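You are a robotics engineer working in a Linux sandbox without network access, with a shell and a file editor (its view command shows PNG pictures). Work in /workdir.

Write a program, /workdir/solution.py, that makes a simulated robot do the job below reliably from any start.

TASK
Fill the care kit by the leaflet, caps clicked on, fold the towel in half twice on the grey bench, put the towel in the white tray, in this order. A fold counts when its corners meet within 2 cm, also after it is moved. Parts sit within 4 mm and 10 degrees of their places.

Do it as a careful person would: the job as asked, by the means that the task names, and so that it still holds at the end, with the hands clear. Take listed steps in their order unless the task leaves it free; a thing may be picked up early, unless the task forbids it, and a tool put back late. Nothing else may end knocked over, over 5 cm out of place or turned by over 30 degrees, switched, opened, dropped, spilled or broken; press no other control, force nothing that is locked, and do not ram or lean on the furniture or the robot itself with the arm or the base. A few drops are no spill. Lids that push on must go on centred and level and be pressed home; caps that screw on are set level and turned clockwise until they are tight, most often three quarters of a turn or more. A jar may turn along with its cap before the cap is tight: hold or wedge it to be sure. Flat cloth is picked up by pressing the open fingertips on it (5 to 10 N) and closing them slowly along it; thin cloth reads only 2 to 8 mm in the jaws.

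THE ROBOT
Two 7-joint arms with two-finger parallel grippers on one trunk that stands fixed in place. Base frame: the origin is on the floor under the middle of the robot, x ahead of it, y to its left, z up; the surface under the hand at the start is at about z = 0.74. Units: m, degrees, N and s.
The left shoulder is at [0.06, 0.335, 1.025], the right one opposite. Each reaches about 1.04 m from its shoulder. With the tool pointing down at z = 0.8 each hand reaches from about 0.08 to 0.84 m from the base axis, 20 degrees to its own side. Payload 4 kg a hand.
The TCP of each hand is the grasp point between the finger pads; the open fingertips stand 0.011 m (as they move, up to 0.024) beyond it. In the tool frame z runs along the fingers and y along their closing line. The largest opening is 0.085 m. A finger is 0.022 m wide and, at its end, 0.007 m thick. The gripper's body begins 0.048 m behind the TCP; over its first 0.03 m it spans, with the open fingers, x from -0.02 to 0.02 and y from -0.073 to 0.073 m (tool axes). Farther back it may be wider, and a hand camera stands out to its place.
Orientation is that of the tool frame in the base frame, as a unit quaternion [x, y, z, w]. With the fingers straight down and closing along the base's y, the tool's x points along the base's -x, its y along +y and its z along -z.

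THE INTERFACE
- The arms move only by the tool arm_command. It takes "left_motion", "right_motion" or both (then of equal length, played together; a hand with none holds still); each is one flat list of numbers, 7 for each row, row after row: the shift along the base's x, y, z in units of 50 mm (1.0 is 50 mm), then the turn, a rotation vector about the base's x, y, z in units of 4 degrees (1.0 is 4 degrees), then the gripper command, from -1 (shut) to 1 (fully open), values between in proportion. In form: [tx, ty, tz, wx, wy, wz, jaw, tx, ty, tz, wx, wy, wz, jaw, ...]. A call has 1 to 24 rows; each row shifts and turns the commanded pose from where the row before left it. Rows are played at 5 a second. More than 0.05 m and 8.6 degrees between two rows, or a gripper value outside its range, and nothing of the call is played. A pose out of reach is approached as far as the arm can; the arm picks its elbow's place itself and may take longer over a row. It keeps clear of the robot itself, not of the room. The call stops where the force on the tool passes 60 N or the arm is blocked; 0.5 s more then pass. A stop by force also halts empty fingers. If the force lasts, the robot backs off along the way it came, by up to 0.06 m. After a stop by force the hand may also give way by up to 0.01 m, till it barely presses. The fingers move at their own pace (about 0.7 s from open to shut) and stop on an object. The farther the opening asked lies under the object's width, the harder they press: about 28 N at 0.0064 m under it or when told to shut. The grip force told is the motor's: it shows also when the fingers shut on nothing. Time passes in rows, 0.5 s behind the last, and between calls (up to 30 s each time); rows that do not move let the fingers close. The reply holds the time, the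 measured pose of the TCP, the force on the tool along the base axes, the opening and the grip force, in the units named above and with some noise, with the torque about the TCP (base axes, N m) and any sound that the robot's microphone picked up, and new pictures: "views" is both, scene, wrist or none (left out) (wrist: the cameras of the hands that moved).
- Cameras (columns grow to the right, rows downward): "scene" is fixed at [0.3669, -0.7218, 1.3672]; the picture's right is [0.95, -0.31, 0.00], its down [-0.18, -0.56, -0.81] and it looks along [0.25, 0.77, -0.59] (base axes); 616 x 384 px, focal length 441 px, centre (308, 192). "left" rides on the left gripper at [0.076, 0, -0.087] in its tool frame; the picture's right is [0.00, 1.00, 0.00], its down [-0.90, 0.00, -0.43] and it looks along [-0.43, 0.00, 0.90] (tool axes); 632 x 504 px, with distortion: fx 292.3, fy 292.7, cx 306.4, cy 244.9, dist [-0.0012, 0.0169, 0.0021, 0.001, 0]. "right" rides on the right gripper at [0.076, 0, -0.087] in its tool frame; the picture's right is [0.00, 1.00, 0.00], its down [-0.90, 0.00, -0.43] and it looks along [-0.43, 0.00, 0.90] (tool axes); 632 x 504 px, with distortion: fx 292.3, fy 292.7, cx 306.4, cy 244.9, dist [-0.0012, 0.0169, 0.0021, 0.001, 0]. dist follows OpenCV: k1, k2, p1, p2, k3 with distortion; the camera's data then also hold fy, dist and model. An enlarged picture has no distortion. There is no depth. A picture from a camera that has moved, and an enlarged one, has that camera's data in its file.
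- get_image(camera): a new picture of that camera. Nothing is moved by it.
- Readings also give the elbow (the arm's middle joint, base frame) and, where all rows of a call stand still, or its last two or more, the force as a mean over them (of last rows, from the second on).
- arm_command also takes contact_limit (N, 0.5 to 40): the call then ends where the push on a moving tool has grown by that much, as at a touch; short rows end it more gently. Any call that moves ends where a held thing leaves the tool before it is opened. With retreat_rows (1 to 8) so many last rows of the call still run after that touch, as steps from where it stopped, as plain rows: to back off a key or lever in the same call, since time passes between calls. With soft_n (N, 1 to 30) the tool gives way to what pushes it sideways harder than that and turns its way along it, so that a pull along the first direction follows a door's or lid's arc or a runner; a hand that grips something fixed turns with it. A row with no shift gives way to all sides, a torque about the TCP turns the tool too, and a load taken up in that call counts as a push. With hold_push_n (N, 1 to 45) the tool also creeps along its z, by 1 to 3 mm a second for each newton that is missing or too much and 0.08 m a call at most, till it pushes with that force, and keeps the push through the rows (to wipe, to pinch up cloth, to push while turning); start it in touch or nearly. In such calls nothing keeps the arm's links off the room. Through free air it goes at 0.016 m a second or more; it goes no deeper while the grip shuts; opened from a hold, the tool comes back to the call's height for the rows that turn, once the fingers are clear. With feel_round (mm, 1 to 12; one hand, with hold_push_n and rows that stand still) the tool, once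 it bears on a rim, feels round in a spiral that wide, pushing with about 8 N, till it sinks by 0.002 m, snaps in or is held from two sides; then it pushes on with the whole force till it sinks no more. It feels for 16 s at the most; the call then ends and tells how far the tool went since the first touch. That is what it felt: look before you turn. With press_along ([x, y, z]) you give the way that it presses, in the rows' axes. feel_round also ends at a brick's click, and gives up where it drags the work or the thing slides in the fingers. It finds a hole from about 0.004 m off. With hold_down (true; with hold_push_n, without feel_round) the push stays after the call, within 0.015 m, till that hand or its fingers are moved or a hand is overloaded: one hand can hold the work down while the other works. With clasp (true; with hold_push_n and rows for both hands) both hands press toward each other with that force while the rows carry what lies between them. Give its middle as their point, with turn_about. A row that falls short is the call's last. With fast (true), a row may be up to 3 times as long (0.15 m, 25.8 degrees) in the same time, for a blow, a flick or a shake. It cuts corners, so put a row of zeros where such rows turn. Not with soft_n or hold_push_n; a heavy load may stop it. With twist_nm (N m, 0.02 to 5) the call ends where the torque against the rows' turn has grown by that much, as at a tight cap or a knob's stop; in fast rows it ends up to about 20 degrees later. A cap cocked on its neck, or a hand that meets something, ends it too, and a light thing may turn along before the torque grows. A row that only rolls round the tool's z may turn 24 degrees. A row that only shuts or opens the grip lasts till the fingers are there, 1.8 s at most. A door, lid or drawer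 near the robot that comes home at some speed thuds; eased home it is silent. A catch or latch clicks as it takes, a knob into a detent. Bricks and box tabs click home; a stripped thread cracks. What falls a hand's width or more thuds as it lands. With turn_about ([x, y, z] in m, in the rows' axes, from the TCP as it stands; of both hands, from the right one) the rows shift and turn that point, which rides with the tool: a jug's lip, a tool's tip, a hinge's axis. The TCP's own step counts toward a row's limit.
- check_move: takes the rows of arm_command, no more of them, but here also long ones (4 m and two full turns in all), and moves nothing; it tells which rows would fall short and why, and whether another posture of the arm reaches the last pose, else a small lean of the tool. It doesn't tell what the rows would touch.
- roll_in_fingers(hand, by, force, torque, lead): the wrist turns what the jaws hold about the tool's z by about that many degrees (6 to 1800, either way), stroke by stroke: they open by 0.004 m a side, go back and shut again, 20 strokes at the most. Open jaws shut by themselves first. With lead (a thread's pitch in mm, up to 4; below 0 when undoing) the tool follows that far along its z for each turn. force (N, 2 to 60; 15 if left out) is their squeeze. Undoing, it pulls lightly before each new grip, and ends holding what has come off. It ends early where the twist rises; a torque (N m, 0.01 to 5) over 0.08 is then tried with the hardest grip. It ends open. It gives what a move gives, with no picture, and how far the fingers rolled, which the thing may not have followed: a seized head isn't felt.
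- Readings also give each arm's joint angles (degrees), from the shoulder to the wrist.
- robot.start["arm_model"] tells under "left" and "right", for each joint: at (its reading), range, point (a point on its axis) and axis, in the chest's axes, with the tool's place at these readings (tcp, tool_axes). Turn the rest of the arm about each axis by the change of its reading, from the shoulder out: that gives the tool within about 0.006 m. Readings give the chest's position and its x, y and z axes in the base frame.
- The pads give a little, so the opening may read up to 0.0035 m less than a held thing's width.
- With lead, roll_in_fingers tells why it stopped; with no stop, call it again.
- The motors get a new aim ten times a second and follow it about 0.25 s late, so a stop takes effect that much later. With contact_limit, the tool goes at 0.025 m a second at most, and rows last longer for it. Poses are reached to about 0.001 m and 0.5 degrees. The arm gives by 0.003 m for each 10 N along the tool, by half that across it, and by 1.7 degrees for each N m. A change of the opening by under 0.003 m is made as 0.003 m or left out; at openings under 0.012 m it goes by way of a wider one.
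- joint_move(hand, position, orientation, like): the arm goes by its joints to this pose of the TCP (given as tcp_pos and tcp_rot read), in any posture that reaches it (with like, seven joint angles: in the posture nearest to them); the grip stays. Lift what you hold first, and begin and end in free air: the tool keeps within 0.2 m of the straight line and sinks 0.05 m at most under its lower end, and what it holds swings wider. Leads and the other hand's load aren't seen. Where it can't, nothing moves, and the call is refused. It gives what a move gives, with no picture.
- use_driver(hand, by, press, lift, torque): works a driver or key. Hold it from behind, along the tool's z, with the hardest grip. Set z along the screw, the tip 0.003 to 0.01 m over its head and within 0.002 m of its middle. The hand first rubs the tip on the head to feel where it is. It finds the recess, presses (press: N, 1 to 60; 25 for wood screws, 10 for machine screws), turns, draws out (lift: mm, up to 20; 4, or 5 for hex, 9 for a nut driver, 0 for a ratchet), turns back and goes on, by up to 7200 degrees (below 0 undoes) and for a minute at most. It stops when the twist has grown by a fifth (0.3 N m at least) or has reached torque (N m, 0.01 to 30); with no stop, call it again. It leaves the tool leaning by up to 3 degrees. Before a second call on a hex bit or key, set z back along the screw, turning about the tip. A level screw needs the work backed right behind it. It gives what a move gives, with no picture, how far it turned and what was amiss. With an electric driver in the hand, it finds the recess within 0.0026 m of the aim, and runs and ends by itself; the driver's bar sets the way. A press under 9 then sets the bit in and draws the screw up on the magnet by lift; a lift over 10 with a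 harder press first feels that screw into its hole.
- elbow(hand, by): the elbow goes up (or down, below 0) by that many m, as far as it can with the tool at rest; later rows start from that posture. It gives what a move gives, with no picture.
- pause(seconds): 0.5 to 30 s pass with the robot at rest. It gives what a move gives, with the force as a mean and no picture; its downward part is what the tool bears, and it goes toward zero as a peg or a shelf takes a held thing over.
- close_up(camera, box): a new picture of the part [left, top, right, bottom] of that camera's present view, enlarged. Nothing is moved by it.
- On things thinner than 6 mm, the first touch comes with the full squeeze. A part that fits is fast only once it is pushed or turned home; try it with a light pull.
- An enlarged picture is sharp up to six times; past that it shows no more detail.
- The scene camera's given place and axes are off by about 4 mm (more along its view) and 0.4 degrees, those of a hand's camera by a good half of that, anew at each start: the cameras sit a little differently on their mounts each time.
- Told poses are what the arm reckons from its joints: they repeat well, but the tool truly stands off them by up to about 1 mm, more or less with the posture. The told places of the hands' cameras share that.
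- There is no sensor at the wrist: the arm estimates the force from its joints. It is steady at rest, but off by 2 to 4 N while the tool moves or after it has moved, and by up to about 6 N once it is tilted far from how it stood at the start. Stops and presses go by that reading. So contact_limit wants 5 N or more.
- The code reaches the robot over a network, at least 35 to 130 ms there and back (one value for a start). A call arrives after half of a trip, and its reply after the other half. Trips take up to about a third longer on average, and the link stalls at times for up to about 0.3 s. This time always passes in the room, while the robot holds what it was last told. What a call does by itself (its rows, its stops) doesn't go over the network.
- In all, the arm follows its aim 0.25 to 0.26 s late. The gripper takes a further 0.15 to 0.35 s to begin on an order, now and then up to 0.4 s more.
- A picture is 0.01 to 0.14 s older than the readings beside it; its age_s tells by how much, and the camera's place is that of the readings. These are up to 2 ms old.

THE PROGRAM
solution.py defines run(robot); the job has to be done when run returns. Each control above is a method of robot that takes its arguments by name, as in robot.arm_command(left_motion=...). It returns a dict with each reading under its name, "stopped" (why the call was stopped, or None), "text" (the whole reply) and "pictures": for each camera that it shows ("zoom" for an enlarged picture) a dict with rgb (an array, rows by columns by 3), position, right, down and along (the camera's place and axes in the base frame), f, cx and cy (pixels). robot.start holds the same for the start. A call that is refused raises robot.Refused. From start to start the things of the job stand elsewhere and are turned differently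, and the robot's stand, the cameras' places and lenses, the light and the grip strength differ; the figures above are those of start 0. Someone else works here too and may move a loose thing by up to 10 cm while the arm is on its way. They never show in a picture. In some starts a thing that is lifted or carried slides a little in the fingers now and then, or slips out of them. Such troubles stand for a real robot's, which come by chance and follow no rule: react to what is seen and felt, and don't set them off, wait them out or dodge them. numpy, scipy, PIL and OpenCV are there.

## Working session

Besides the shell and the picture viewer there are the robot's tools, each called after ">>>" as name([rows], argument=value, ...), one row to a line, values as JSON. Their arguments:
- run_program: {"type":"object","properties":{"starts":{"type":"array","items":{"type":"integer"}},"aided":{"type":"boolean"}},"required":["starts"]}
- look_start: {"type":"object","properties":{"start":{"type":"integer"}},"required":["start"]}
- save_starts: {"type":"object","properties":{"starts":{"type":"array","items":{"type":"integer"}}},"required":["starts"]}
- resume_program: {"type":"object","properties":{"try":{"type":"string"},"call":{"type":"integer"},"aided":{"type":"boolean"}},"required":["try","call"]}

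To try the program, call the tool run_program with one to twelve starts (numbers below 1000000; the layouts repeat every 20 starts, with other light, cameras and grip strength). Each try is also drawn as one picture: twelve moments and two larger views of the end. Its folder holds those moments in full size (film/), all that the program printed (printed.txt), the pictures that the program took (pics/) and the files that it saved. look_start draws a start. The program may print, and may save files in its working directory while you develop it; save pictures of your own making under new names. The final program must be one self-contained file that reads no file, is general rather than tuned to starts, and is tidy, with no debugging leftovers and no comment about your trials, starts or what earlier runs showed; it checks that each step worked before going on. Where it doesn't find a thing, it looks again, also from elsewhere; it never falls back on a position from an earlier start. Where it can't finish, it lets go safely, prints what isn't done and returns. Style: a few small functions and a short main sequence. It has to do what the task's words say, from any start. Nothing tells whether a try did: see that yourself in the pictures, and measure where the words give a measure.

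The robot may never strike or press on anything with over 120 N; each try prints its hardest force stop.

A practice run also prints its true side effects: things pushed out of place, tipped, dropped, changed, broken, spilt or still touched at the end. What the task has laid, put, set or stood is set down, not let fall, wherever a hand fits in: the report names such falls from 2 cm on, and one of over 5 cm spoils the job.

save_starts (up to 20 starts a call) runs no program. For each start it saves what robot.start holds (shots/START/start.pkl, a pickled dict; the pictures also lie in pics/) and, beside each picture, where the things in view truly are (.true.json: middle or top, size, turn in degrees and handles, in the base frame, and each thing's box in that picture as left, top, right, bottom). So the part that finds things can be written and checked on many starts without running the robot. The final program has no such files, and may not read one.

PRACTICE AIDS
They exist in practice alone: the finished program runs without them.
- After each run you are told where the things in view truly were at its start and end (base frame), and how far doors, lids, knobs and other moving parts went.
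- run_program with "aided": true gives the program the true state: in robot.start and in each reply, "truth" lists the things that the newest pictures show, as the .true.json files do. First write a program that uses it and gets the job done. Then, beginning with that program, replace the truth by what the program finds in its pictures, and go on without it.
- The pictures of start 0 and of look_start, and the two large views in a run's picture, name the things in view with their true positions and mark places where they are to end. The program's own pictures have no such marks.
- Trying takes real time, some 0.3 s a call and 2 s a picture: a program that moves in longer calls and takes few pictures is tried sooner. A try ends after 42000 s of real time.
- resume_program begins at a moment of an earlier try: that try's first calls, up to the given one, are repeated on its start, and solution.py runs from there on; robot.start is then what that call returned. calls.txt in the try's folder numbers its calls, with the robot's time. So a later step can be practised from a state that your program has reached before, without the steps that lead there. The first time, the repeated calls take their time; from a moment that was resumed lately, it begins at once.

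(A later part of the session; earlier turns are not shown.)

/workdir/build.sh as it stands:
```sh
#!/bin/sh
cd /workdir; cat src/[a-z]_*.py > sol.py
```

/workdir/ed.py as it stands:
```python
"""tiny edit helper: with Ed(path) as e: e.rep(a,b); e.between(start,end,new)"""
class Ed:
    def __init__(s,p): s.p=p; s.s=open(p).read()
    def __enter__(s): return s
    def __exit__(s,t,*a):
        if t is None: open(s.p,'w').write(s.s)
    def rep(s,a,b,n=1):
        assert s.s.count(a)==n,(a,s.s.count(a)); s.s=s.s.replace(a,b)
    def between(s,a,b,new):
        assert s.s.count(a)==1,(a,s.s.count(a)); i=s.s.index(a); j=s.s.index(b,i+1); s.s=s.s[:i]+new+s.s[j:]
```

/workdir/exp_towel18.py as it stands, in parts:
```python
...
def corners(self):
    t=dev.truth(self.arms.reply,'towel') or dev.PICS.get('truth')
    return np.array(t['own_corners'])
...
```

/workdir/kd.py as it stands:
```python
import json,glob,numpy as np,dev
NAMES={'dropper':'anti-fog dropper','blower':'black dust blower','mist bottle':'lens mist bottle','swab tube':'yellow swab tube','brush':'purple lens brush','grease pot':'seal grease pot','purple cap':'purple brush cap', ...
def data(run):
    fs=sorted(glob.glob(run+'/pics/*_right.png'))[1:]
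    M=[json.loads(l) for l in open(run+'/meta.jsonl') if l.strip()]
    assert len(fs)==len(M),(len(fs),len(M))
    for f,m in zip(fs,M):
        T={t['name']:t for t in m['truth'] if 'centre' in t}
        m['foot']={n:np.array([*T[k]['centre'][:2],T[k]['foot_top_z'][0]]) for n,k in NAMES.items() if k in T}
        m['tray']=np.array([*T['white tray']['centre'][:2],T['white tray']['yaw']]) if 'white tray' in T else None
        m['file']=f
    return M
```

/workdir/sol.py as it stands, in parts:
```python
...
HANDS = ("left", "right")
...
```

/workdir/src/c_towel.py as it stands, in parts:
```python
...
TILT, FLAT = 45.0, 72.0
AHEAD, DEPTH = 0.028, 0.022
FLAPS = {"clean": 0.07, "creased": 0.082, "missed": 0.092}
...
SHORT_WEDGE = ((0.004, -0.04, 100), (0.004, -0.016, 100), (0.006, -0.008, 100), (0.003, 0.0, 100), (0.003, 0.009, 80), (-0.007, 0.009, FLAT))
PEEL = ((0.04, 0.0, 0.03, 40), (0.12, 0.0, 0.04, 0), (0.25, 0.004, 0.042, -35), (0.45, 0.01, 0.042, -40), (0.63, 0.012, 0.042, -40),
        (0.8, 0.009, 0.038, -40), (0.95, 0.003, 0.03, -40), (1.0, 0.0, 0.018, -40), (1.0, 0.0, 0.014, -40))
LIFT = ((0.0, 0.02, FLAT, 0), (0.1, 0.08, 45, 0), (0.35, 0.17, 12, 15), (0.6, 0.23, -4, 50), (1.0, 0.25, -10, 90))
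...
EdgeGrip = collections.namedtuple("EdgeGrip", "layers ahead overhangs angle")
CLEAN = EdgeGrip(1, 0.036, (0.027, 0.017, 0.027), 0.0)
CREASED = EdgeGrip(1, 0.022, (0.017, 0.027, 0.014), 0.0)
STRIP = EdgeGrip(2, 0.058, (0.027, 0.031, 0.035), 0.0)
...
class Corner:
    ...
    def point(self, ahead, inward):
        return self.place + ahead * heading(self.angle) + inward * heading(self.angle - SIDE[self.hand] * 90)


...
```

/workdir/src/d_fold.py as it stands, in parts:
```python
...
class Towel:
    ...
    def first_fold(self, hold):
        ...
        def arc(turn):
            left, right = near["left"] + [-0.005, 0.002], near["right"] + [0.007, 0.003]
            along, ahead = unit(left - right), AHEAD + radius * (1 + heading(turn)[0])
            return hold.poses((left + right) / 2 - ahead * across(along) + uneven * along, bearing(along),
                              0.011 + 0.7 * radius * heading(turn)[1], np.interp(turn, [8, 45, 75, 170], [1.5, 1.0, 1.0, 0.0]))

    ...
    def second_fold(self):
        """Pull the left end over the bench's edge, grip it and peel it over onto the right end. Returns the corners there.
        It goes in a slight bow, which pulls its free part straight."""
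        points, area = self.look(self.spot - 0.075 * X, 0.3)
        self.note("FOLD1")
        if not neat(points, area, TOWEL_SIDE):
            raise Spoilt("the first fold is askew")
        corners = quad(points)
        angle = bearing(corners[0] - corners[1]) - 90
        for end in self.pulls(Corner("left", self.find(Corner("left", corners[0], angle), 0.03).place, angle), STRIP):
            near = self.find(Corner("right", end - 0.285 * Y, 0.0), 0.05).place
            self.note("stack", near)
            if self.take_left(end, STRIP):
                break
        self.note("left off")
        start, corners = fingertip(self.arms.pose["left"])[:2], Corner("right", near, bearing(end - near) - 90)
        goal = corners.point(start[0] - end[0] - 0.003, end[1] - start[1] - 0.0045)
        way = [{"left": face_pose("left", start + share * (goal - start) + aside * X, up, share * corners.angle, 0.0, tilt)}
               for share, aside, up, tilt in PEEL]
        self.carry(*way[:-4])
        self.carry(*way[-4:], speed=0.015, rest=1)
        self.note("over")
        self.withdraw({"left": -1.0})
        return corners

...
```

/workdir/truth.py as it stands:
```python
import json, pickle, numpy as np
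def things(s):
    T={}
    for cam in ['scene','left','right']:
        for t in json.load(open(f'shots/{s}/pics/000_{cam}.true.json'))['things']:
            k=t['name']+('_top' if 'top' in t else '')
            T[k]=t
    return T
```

```bash
cd /workdir; cat dev.py; cat smoke_towel.py
```

```text
import time, json, glob, os, sys, numpy as np, cv2
T0=time.time()
LOG=open('log.txt','a') if 'runs/' in os.getcwd() else sys.stdout
def log(*a):
    print(*a,file=LOG,flush=True)
def truth(r,name,key='centre'):
    for x in r.get('truth') or []:
        if x['name']==name and key in x: return x
def note(self,tag):
    r=self.arms.reply; t=truth(r,'towel')
    log(f"{tag:10s} t{r['t']:.1f} real{time.time()-T0:.0f} stop={str(r['stopped'])[:40]}",*[f"|{h[0]} {np.round(r[h+'_tcp_pos'],3).tolist()} F{r[h+'_force']} w{r[h+'_gripper_width']*1000:.1f}" for h in('left','right')])
    if t: log('     ',(np.array(t['own_corners'])*1000-[0,0,740]).round().astype(int).tolist(),t['lies_open'],t['top_z'])
def loadpic(f):
    d=json.load(open(f[:-4]+'.json')); d={k:(np.array(v) if isinstance(v,list) else v) for k,v in d.items()}
    d['rgb']=cv2.imread(f)[:,:,::-1].copy(); return d
def start_no():
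    return int(os.getcwd().split('start')[-1])
BENCH={0:(.748,-.236),1:(.648,-.286),2:(.698,-.336),3:(.748,-.336),4:(.698,-.286),5:(.598,-.336),6:(.748,-.186),7:(.798,-.386),8:(.598,-.336),9:(.748,-.236),10:(.598,-.386),11:(.598,-.386),12:(.598,-.336),13:(.698,-.336),14:(.698,-.286),15:(.648,-.336),16:(.748,-.336),17:(.748,-.236),18:(.648,-.186),19:(.648,-.286)}
def install(sol):
    sol.print=log
    if hasattr(sol,'Towel'): sol.Towel.note=note
    if hasattr(sol,'Kit'): sol.Kit.note=kitnote
    play=sol.Arms.play
    def p(self,paths,**o):
        why=play(self,paths,**o)
        if why and 'as was asked' not in why:
            log('!!',why,{h:np.round(v[-1],3).tolist() for h,v in paths.items()}); (lambda *a: None)('!!',[l for l in self.reply['text'].split('\n') if not any(k in l for k in('chest','torque','elbow:','grip','tcp_rot'))])
        return why
    sol.Arms.play=p
def watch(robot,arms):
    """log every call with a sound, and things that moved while not held (aided only)"""
    TR={t['name']:t for t in robot.start.get('truth') or [] if 'centre' in t}; HELD={}
    cmd=robot.arm_command; JL=open('joints.jsonl','a')
    def arm_command(**k):
        r=cmd(**k)
        JL.write(json.dumps({'t':r['t'],'stop':r['stopped'],'opt':{a:b for a,b in k.items() if 'motion' not in a},'rows':max(len(v) for a,v in k.items() if 'motion' in a)//7,**{h:{'p':r[h+'_tcp_pos'],'q':r[h+'_tcp_rot'],'j':r[h+'_joint angles'],'e':r[h+'_elbow'],'f':r[h+'_force'],'w':r[h+'_gripper_width']} for h in('left','right') if h+'_motion' in k},'text':r['text'].split('\n')[:2]})+'\n'); JL.flush()
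        snd=[l for l in r['text'].split('\n') if 'heard' in l]
        if snd: log('   ',snd,r['t'])
        for t in r.get('truth') or []:
            if 'centre' not in t or t['name']=='towel': continue
            old=TR.get(t['name']); TR[t['name']]=t; n=t['name']
            rel=np.subtract(t['centre'],r['right_tcp_pos'])
            if np.linalg.norm(rel[:2])<0.012 and r['right_grip_force']>8: TR[n]=None
            elif old and np.linalg.norm(np.subtract(old['centre'],t['centre']))>0.003: log('  MOVED',n,old['centre'],t['centre'],old['yaw'],t['yaw'],t['tilt'],'t',r['t'],'tcp',r['right_tcp_pos'])
        return r
    robot.arm_command=arm_command

def kitnote(self,part,shift):
    import kd,sol
    r=self.arms.reply; a=truth(r,kd.NAMES[part.name])
    if not a: return
    if part.onto: b=np.array(truth(r,kd.NAMES[part.onto])['centre'][:2])
    else: return log('  true tilt',a['tilt'])
    R=sol.rotation(self.arms.pose['right']).inv()
    log('  aimerr',(R.apply(sol.at_height(shift[:2]-(b-a['centre'][:2]),0.))*1000).round(1)[:2].tolist(),a['tilt'])

PICS={}
def count_pics(robot):
    """keep the newest truth, so that pictures can be paired with it"""
    for name in('arm_command','get_image','close_up'):
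        def wrap(f):
            def g(**k):
                r=f(**k)
                if r.get('pictures'): PICS.update(r['pictures']); PICS['truth']=truth(r,'towel') or PICS.get('truth')
                return r
            return g
        setattr(robot,name,wrap(getattr(robot,name)))
def snap(arms,tag,hand,corner,out):
    import pickle
    n=len(glob.glob('snap_*.pkl'))
    pickle.dump(dict(tag=tag,hand=hand,corner=corner,out=out,wide=PICS[hand],zoom=PICS['zoom'],truth=truth(arms.reply,'towel')),open(f'snap_{n:02d}.pkl','wb'))
import sys; sys.path.insert(0,'/workdir'); import os, importlib, builtins
import numpy as np, fake, sol, dev
os.environ['SMOKE']='1'; ex=importlib.import_module(sys.argv[1])
from sol import *
from truth import things
play=Arms.play; worst=[]
def body(q):
    w=q[6]/2; pts=[]
    for z,x,y in((finger_length(q[6]),0.011,w+0.007),(0.0,0.011,w+0.009),(-0.02,0.014,w+0.02),(-0.035,0.018,w+0.03),(-0.05,0.02,max(w+0.03,0.05)),(-0.075,0.02,0.065),(-0.1,0.038,0.06)):
        pts+=[(a*x,b*y,z) for a in(-1,0,1) for b in(-1,1)]+([(a*x,0,z) for a in(-1,1)] if z<-0.04 else [(a*x,b*w,z) for a in(-1,1) for b in(-1,1)])
    for z in np.arange(-0.12,-0.36,-0.03): pts+=[(0.046*np.cos(a),0.046*np.sin(a),z) for a in np.arange(0,6.28,0.6)]
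    pts+=[(x,y,z) for x in(0.06,0.095) for y in(-0.025,0,0.025) for z in(-0.08,-0.12)]
    return q[:3]+rotation(q).apply(pts)
gaps={}; lows={}
def p(self,paths,**o):
    for k in range(len(next(iter(paths.values())))):
        a,b=[body(paths[h][k] if h in paths else self.pose[h]) for h in HANDS]
        d=np.linalg.norm(a[:,None]-b,axis=-1).min()
        if d<0.04 and not o.get('contact_limit'): gaps[TAG[0]]=min(gaps.get(TAG[0],1),round(float(d),3))
        bx,by=dev.BENCH[dev.start_no()%20]
        for h,c in(('l',a),('r',b)):
            c=c[(c[:,0]>bx-0.396)&(c[:,1]<by+0.6425)]
            if len(c) and c[:,2].min()<0.742: lows[TAG[0]+h]=min(lows.get(TAG[0]+h,1),round(float(c[:,2].min())-0.74,3))
    if o.get('contact_limit')==5: paths={h:v[:1] for h,v in paths.items()}
    for h,v in paths.items():
        for q in v:
            L=stretch(h,q)
            if stretch(h,q,-UPPER_ARM*UP)<0.33 and np.linalg.norm(q[4:6])>40: worst.append((TAG[0]+'^',h,round(float(stretch(h,q,-UPPER_ARM*UP)),3)))
            if L<0.255 or L>0.722: worst.append((TAG[0],h,round(float(L),3)))
    return play(self,paths,**o)
Arms.play=p; TAG=['']
sol.lowest_point=lambda p,m,place,r:project(p,place)
def rect(lo,hi):
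    lo,hi=np.array(lo),np.array(hi); plan=Plan((lo+hi)/2,0.3,0.001,0.74); return outline(plan,((plan.points[...,:2]>lo)&(plan.points[...,:2]<hi)).all(axis=-1).astype(float))
def shape(self,picture,centre,half):
    import inspect
    fn=[f.function for f in inspect.stack()[1:5]]; x=self.spot[0]-0.136; y=self.spot[1]
    if 'locate' in fn:
        self.k=getattr(self,'k',0)+1
        return rect(self.spot-[0.1,0.12],self.spot+[0.1,0.12]) if self.k==1 else rect((x,y-0.148),(x+0.28,y+0.148))
    if 'check_stowed' in fn: return rect(np.array(centre[:2])-0.07,np.array(centre[:2])+0.07)
    if 'pulls' in fn and '<genexpr>' not in fn:
        x0=max(0.31,self.front+0.05,x)
        return rect((x0,self.left-0.27),(x0+0.15,self.left+0.027))
    x=max(0.31,self.front+0.05,x)
    if '<genexpr>' in fn:
        c=np.array([x,self.left+0.037]); plan=Plan(c,0.3,0.001,0.74); q=to_frame(np.r_[c,-98.],plan.points)
        return outline(plan,((q>0)&(q<0.148)).all(axis=-1).astype(float))
    if 'check_folded' in fn: return rect((x,self.left-0.265),(x+0.148,self.left-0.117))
    if 'second_fold' in fn: return rect((x,y-0.148),(x+0.148,y+0.148)) if ('look' in fn or centre[1]>y) else rect((x,self.left-0.265),(x+0.148,self.left+0.027))
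    return rect((x,y-0.148),(x+0.28,y+0.148))
Towel.shape=shape
for k in THICKNESS: THICKNESS[k]=(0,1)
real_note=Towel.note
def nt(self,tag,value=None):
    TAG[0]=tag
    if os.getcwd().endswith('start0'): real_note(self,tag,value)
Towel.note=nt
def bench(self):
    bx,by=dev.BENCH[dev.start_no()%20]; self.front,self.left=bx-0.396,by+0.6425
    self.spot=np.array([np.clip(0.36,self.front+0.035,self.front+0.085)+TOWEL_SIDE/2,self.left-0.17])
ex.real_survey=bench
def fill(self): self.tray=TRAY
if not os.environ.get('NOKIT'): Kit.fill=fill
Kit.follow_tray=lambda s,p:True
for n in map(int,sys.argv[2:]):
    os.chdir('/workdir'); T=things(n); tr=T['white tray']
    for yaw in (tr['yaw'],tr['yaw']+180):
        f=np.r_[tr['centre'][:2],yaw]
        if to_frame(f,T['blue mist cap']['centre'])[1]<0: TRAY=f
    os.makedirs(f'/tmp/fake_start{n}',exist_ok=True); os.chdir(f'/tmp/fake_start{n}')
    f=fake.Fake(n); dev.LOG=open('log.txt','w'); worst.clear(); gaps.clear(); lows.clear()
    ex.run(f)
    w={}
    for tag,h,L in worst: w.setdefault((tag,h),[]).append(L)
    builtins.print(n,f.n,round(f.r['t']),{k:(min(v),max(v)) for k,v in w.items()},'GAPS',gaps,'LOW',lows,TAG)
```

```bash
cd /workdir
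python3 - <<'E'
from ed import Ed
with Ed('src/c_towel.py') as e:
    e.rep("AHEAD, DEPTH = 0.028, 0.022","AHEAD, DEPTH = 0.024, 0.022")
    e.rep("""PEEL = ((0.04, 0.0, 0.03, 40), (0.12, 0.0, 0.04, 0), (0.25, 0.004, 0.042, -35), (0.45, 0.01, 0.042, -40), (0.63, 0.012, 0.042, -40),
        (0.8, 0.009, 0.038, -40), (0.95, 0.003, 0.03, -40), (1.0, 0.0, 0.018, -40), (1.0, 0.0, 0.014, -40))""",
"""PEEL = ((0.04, 0.03, 40), (0.12, 0.04, 0), (0.25, 0.042, -35), (0.63, 0.042, -40),
        (0.8, 0.038, -40), (0.95, 0.03, -40), (1.0, 0.018, -40), (1.0, 0.014, -40))""")
    e.rep("CLEAN = EdgeGrip(1, 0.036,","CLEAN = EdgeGrip(1, 0.031,")
    e.rep("CREASED = EdgeGrip(1, 0.022,","CREASED = EdgeGrip(1, 0.03,")
with Ed('src/d_fold.py') as e:
    e.rep("""left, right = near["left"] + [-0.005, 0.002], near["right"] + [0.007, 0.003]""",
          """left, right = [near[h] + turn / 180 * creep * X for h, creep in zip(HANDS, (0.001, 0.009))]""")
    e.rep("""Returns the corners there.
        It goes in a slight bow, which pulls its free part straight.\"\"\"""","""Returns the corners there.
        It goes beyond them by what it creeps back later.\"\"\"""")
    e.rep("goal = corners.point(start[0] - end[0] - 0.003, end[1] - start[1] - 0.0045)","goal = corners.point(start[0] - end[0] + 0.003, end[1] - start[1] - 0.009)")
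    e.rep("""start + share * (goal - start) + aside * X, up, share * corners.angle, 0.0, tilt)}
               for share, aside, up, tilt in PEEL]""","""start + share * (goal - start), up, share * corners.angle, 0.0, tilt)} for share, up, tilt in PEEL]""")
E
sed -e '/sol.PEEL=/d' -e '/^PEEL0/d' exp_towel18.py > exp_towel19.py; ./build.sh; python3 smoke_towel.py exp_towel19 0 11 15 7 18; python3 t36.py 061; python3 t39.py 061 | head -60
```

```text
0 136 288 {} GAPS {'tip': 0.028, 'rightgrip': 0.021, 'offered': 0.014, 'combed': 0.014, 'right off': 0.014, 'both': 0.016} LOW {'look area 0.0471l': -0.004, 'look area 0.0471r': -0.004, 'pressedl': -0.008, 'pressedr': -0.007, 'shutl': -0.002, 'shutr': -0.002, 'findl': -0.006, 'drawnl': 0.001, 'drawnr': 0.001, 'FOLD2l': 0.0} ['END']
11 138 296 {} GAPS {'tip': 0.028, 'rightgrip': 0.021, 'offered': 0.014, 'combed': 0.014, 'right off': 0.014, 'both': 0.016} LOW {'look area 0.0471l': -0.004, 'look area 0.0471r': -0.004, 'pressedl': -0.007, 'pressedr': -0.007, 'shutl': -0.001, 'shutr': -0.001, 'findl': -0.006, 'drawnl': 0.001, 'drawnr': 0.001, 'FOLD2l': 0.0} ['END']
15 138 297 {} GAPS {'tip': 0.028, 'rightgrip': 0.021, 'offered': 0.014, 'combed': 0.014, 'right off': 0.014, 'both': 0.016} LOW {'look area 0.0473l': -0.004, 'look area 0.0473r': -0.004, 'pressedl': -0.007, 'pressedr': -0.007, 'shutl': -0.001, 'shutr': -0.001, 'findl': -0.006, 'drawnl': 0.001, 'drawnr': 0.001, 'FOLD2l': 0.0} ['END']
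7 138 294 {} GAPS {'tip': 0.028, 'rightgrip': 0.021, 'offered': 0.014, 'combed': 0.014, 'right off': 0.014, 'both': 0.016} LOW {'look area 0.0471l': -0.004, 'look area 0.0471r': -0.004, 'pressedl': -0.007, 'pressedr': -0.007, 'shutl': -0.001, 'shutr': -0.001, 'findl': -0.006, 'drawnl': 0.001, 'drawnr': 0.001, 'FOLD2l': 0.0} ['END']
18 137 292 {} GAPS {'tip': 0.028, 'rightgrip': 0.021, 'offered': 0.014, 'combed': 0.014, 'right off': 0.014, 'both': 0.016} LOW {'look area 0.0471l': -0.004, 'look area 0.0471r': -0.004, 'pressedl': -0.008, 'pressedr': -0.007, 'shutl': -0.002, 'shutr': -0.002, 'findl': -0.006, 'drawnl': 0.001, 'drawnr': 0.001, 'FOLD2l': 0.0} ['END']
260 F [[-6,2,3],[-3,-4,7],[-4,4,6]] E [[-13,-1,4],[-7,1,9],[-10,11,6]]
261 F [[-1,-1,4],[7,14,9],[-3,2,14]] E [[-1,0,4],[2,23,8],[-7,13,11]]
263 F [[-17,0,-1],[-15,1,11],[-18,-6,0]] E [[-16,-2,-2],[-19,9,10],[-20,-3,-1]]
266 F [[0,7,3],[4,-2,8],[-3,-1,9]] E [[-6,10,2],[-2,7,8],[-8,9,8]]
270 F [[-1,1,6],[-3,0,8],[-4,0,10]] E [[-4,2,5],[-8,9,6],[-10,11,7]]
271 F [[-1,5,2],[1,-2,5],[-4,0,4]] E [[-12,11,3],[-13,11,5],[-18,14,5]]
275 F [[-3,3,4],[16,0,9],[-2,-8,6]] E [[-14,12,10],[-2,18,9],[-20,11,16]]
277 F [[-7,6,2],[-1,-7,7],[-5,-5,8]] E [[-4,0,4],[2,-9,8],[-4,-7,9]]
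278 F [[-14,7,3],[-11,9,8],[-13,12,8]] E [[-16,4,2],[-16,12,9],[-18,18,7]]
279 F [[-4,2,3],[0,-2,6],[-2,0,8]] E [[-8,3,2],[-6,5,4],[-8,7,6]]
median F [[-3.5, 2.5, 3.0], [-0.5, -1.0, 8.0], [-4.0, 0.0, 8.0]] E [[-10.0, 2.5, 3.5], [-6.5, 9.0, 8.0], [-10.0, 11.0, 7.0]]
260 way -105 0 F2 [[-6,2,3],[-3,-4,7],[-4,4,6],[0,0,0]]
     both     in tool [[-31,1,-20],[-26,-4,-23],[-30,-3,-14],[-21,2,-20]]
     overtray in tool [[-32,1,-20],[-24,-5,-23],[-27,-4,-14],[-22,2,-19]]
     laid     in tool [[-32,1,-20],[-25,-5,-23],[-29,-4,-15],[-22,2,-19]]
     laid [[-10,0,30],[-4,2,36],[-7,7,30],[0,0,28]] moves [[-1,-9,-21],[-2,-10,-22],[0,-4,-19],[1,-9,-23]] END [[-13,1,4],[-7,1,9],[-8,12,6],[0,0,0]]
261 way -89 0 F2 [[-1,-1,4],[7,14,9],[-3,2,14],[0,0,0]]
     both     in tool [[-21,0,-21],[-13,-2,-4],[-23,-9,-16],[-23,1,-19]]
     overtray in tool [[-21,0,-21],[-13,-1,-5],[-23,-6,-16],[-24,1,-18]]
     laid     in tool [[-23,1,-22],[-15,-2,-5],[-22,-10,-16],[-24,2,-17]]
     laid [[3,-2,46],[4,13,35],[4,9,50],[0,0,43]] moves [[-13,-10,-37],[-9,-2,-22],[-19,-7,-34],[-9,-12,-38]] END [[-1,0,4],[4,23,8],[-6,14,11],[0,0,0]]
263 way -15 0 F2 [[-17,0,-1],[-15,1,11],[-18,-6,0],[0,0,0]]
     both     in tool [[-20,1,-11],[-18,-10,-6],[-23,0,-15],[-4,1,-10]]
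     overtray in tool [[-19,1,-11],[-19,-10,-6],[-23,0,-16],[-4,0,-11]]
     laid     in tool [[-18,1,-10],[-20,-10,-8],[-22,0,-16],[-2,1,-10]]
     laid [[-16,1,23],[-17,10,30],[-20,-2,27],[0,0,23]] moves [[-1,-7,-18],[-2,-5,-13],[-1,-4,-21],[-1,-5,-16]] END [[-16,0,-2],[-18,11,10],[-20,-1,-1],[0,0,0]]
266 way -14 0 F2 [[0,7,3],[4,-2,8],[-3,-1,9],[0,0,0]]
     both     in tool [[-24,0,-11],[-21,-1,-20],[-25,-9,-18],[-23,1,-21]]
     overtray in tool [[-24,1,-11],[-20,0,-20],[-27,-2,-18],[-21,1,-21]]
     laid     in tool [[-25,1,-12],[-21,0,-20],[-28,-2,-18],[-21,1,-21]]
     laid [[-4,7,24],[0,1,30],[-7,4,30],[0,0,30]] moves [[1,-9,-17],[0,-6,-17],[2,-7,-17],[2,-12,-25]] END [[-5,10,2],[-2,7,8],[-8,9,8],[0,0,0]]
270 way 17 8 F2 [[-1,1,6],[-3,0,8],[-4,0,10],[0,0,0]]
     both     in tool [[-24,1,-18],[-27,1,-17],[-27,-7,-15],[-22,2,-18]]
     overtray in tool [[-24,1,-18],[-29,0,-16],[-29,-1,-15],[-21,2,-18]]
     laid     in tool [[-24,1,-19],[-29,0,-15],[-30,-1,-15],[-21,1,-18]]
     laid [[-3,0,28],[-8,4,26],[-9,4,27],[0,0,27]] moves [[-3,-6,-18],[-2,-3,-15],[-2,0,-15],[-3,-9,-22]] END [[-4,2,5],[-8,10,6],[-9,12,7],[0,0,0]]
271 way 165 0 F2 [[-1,5,2],[1,-2,5],[-4,0,4],[0,0,0]]
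     both     in tool [[-28,-1,-16],[-26,-2,-21],[-28,-10,-17],[-22,-1,-23]]
     overtray in tool [[-28,-1,-12],[-26,-2,-19],[-33,-4,-14],[-17,0,-20]]
     laid     in tool [[-28,0,-12],[-27,-1,-18],[-33,-3,-14],[-17,1,-19]]
     laid [[-11,6,24],[-10,3,28],[-16,7,27],[0,0,28]] moves [[1,-9,-16],[-1,-4,-18],[0,-5,-17],[1,-14,-23]] END [[-10,12,3],[-12,12,5],[-17,16,5],[0,0,0]]
275 way 185 0 F2 [[-3,3,4],[16,0,9],[-2,-8,6],[0,0,0]]
     both     in tool [[-26,1,-11],[-10,-1,-9],[-29,-7,-17],[-21,2,-14]]
     overtray in tool [[-26,0,-10],[-14,-1,-8],[-33,-3,-17],[-17,1,-15]]
     laid     in tool [[-27,1,-11],[-16,-1,-8],[-34,-2,-17],[-17,1,-14]]
     laid [[-10,3,25],[2,6,24],[-17,0,31],[0,0,26]] moves [[-2,-5,-10],[-1,-3,-10],[-1,-3,-10],[1,-15,-21]] END [[-13,13,10],[0,18,9],[-19,13,16],[0,0,0]]
277 way -59 0 F2 [[-7,6,2],[-1,-7,7],[-5,-5,8],[0,0,0]]
     both     in tool [[-25,1,-12],[-21,0,-19],[-26,-3,-16],[-19,2,-16]]
     overtray in tool [[-26,1,-13],[-22,0,-19],[-26,-2,-17],[-19,1,-15]]
     laid     in tool [[-25,1,-13],[-22,0,-20],[-27,-2,-17],[-19,1,-15]]
     laid [[-7,3,25],[-4,-2,30],[-8,2,30],[0,0,26]] moves [[0,-4,-16],[3,-9,-17],[1,-10,-16],[-2,-2,-21]] END [[-4,0,4],[2,-9,8],[-5,-6,9],[0,0,0]]
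278 way -9 0 F2 [[-14,7,3],[-11,9,8],[-13,12,8],[0,0,0]]
     both     in tool [[-24,0,-22],[-23,-4,-19],[-24,-4,-15],[-9,1,-26]]
     overtray in tool [[-25,0,-21],[-23,-5,-18],[-26,-6,-14],[-9,1,-27]]
     laid     in tool [[-24,0,-22],[-24,-6,-18],[-26,-6,-14],[-7,0,-27]]
     laid [[-17,4,31],[-16,12,33],[-18,14,30],[0,0,34]] moves [[1,-11,-24],[1,-10,-19],[1,-7,-18],[-1,-12,-29]] END [[-15,6,2],[-14,14,9],[-16,20,7],[0,0,0]]
279 way -21 0 F2 [[-4,2,3],[0,-2,6],[-2,0,8],[0,0,0]]
     both     in tool [[-27,1,-18],[-23,-2,-20],[-25,-3,-18],[-22,2,-20]]
     overtray in tool [[-26,0,-18],[-22,-2,-20],[-24,-4,-19],[-21,2,-21]]
     laid     in tool [[-28,-1,-18],[-24,-2,-21],[-24,-5,-20],[-20,2,-21]]
     laid [[-8,4,29],[-4,3,32],[-4,6,34],[0,0,29]] moves [[1,-12,-22],[0,-9,-23],[-2,-9,-23],[1,-11,-24]] END [[-8,3,2],[-5,5,4],[-7,8,6],[0,0,0]]
```

```bash
cd /workdir; python3 - <<'E'
from ed import Ed
with Ed('src/d_fold.py') as e:
    e.rep("zip(HANDS, (0.001, 0.009))","zip(HANDS, (0.002, 0.011))")
E
cat > freeze.sh <<'E'
#!/bin/sh
# freeze.sh DRIVER RUN: solution.py = the dev driver on a frozen copy of the source
cd /workdir; ./build.sh; cp sol.py sol_$2.py; rm -rf src_$2; cp -r src src_$2
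sed -e "s/^import os, sol,/import os, sol_$2 as sol,/" -e "s/^from sol import/from sol_$2 import/" $1.py > solution.py; head -3 solution.py
E
chmod +x freeze.sh; ./freeze.sh exp_towel19 062; grep -n "import" kd.py truth.py
```

```text
import sys; sys.path.insert(0,'/workdir')
import os, sol_062 as sol, dev, json, pickle, glob, copy
from sol_062 import *
kd.py:1:import json,glob,numpy as np,dev
truth.py:1:import json, pickle, numpy as np
```

```bash
cd /workdir; python3 - <<'E'
from ed import Ed
with Ed('dev.py') as e:
    e.rep("    import kd,sol\n","    import kd; sol=sys.modules[type(self).__module__]\n")
E
python3 -c "import solution"; cat kd.py; cat truth.py
```

```text
import json,glob,numpy as np,dev
NAMES={'dropper':'anti-fog dropper','blower':'black dust blower','mist bottle':'lens mist bottle','swab tube':'yellow swab tube','brush':'purple lens brush','grease pot':'seal grease pot','purple cap':'purple brush cap','orange lid':'orange grease lid','green cap':'green dropper cap','blue cap':'blue mist cap'}
def data(run):
    fs=sorted(glob.glob(run+'/pics/*_right.png'))[1:]
    M=[json.loads(l) for l in open(run+'/meta.jsonl') if l.strip()]
    assert len(fs)==len(M),(len(fs),len(M))
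    for f,m in zip(fs,M):
        T={t['name']:t for t in m['truth'] if 'centre' in t}
        m['foot']={n:np.array([*T[k]['centre'][:2],T[k]['foot_top_z'][0]]) for n,k in NAMES.items() if k in T}
        m['tray']=np.array([*T['white tray']['centre'][:2],T['white tray']['yaw']]) if 'white tray' in T else None
        m['file']=f
    return M
import json, pickle, numpy as np
def things(s):
    T={}
    for cam in ['scene','left','right']:
        for t in json.load(open(f'shots/{s}/pics/000_{cam}.true.json'))['things']:
            k=t['name']+('_top' if 'top' in t else '')
            T[k]=t
    return T
```

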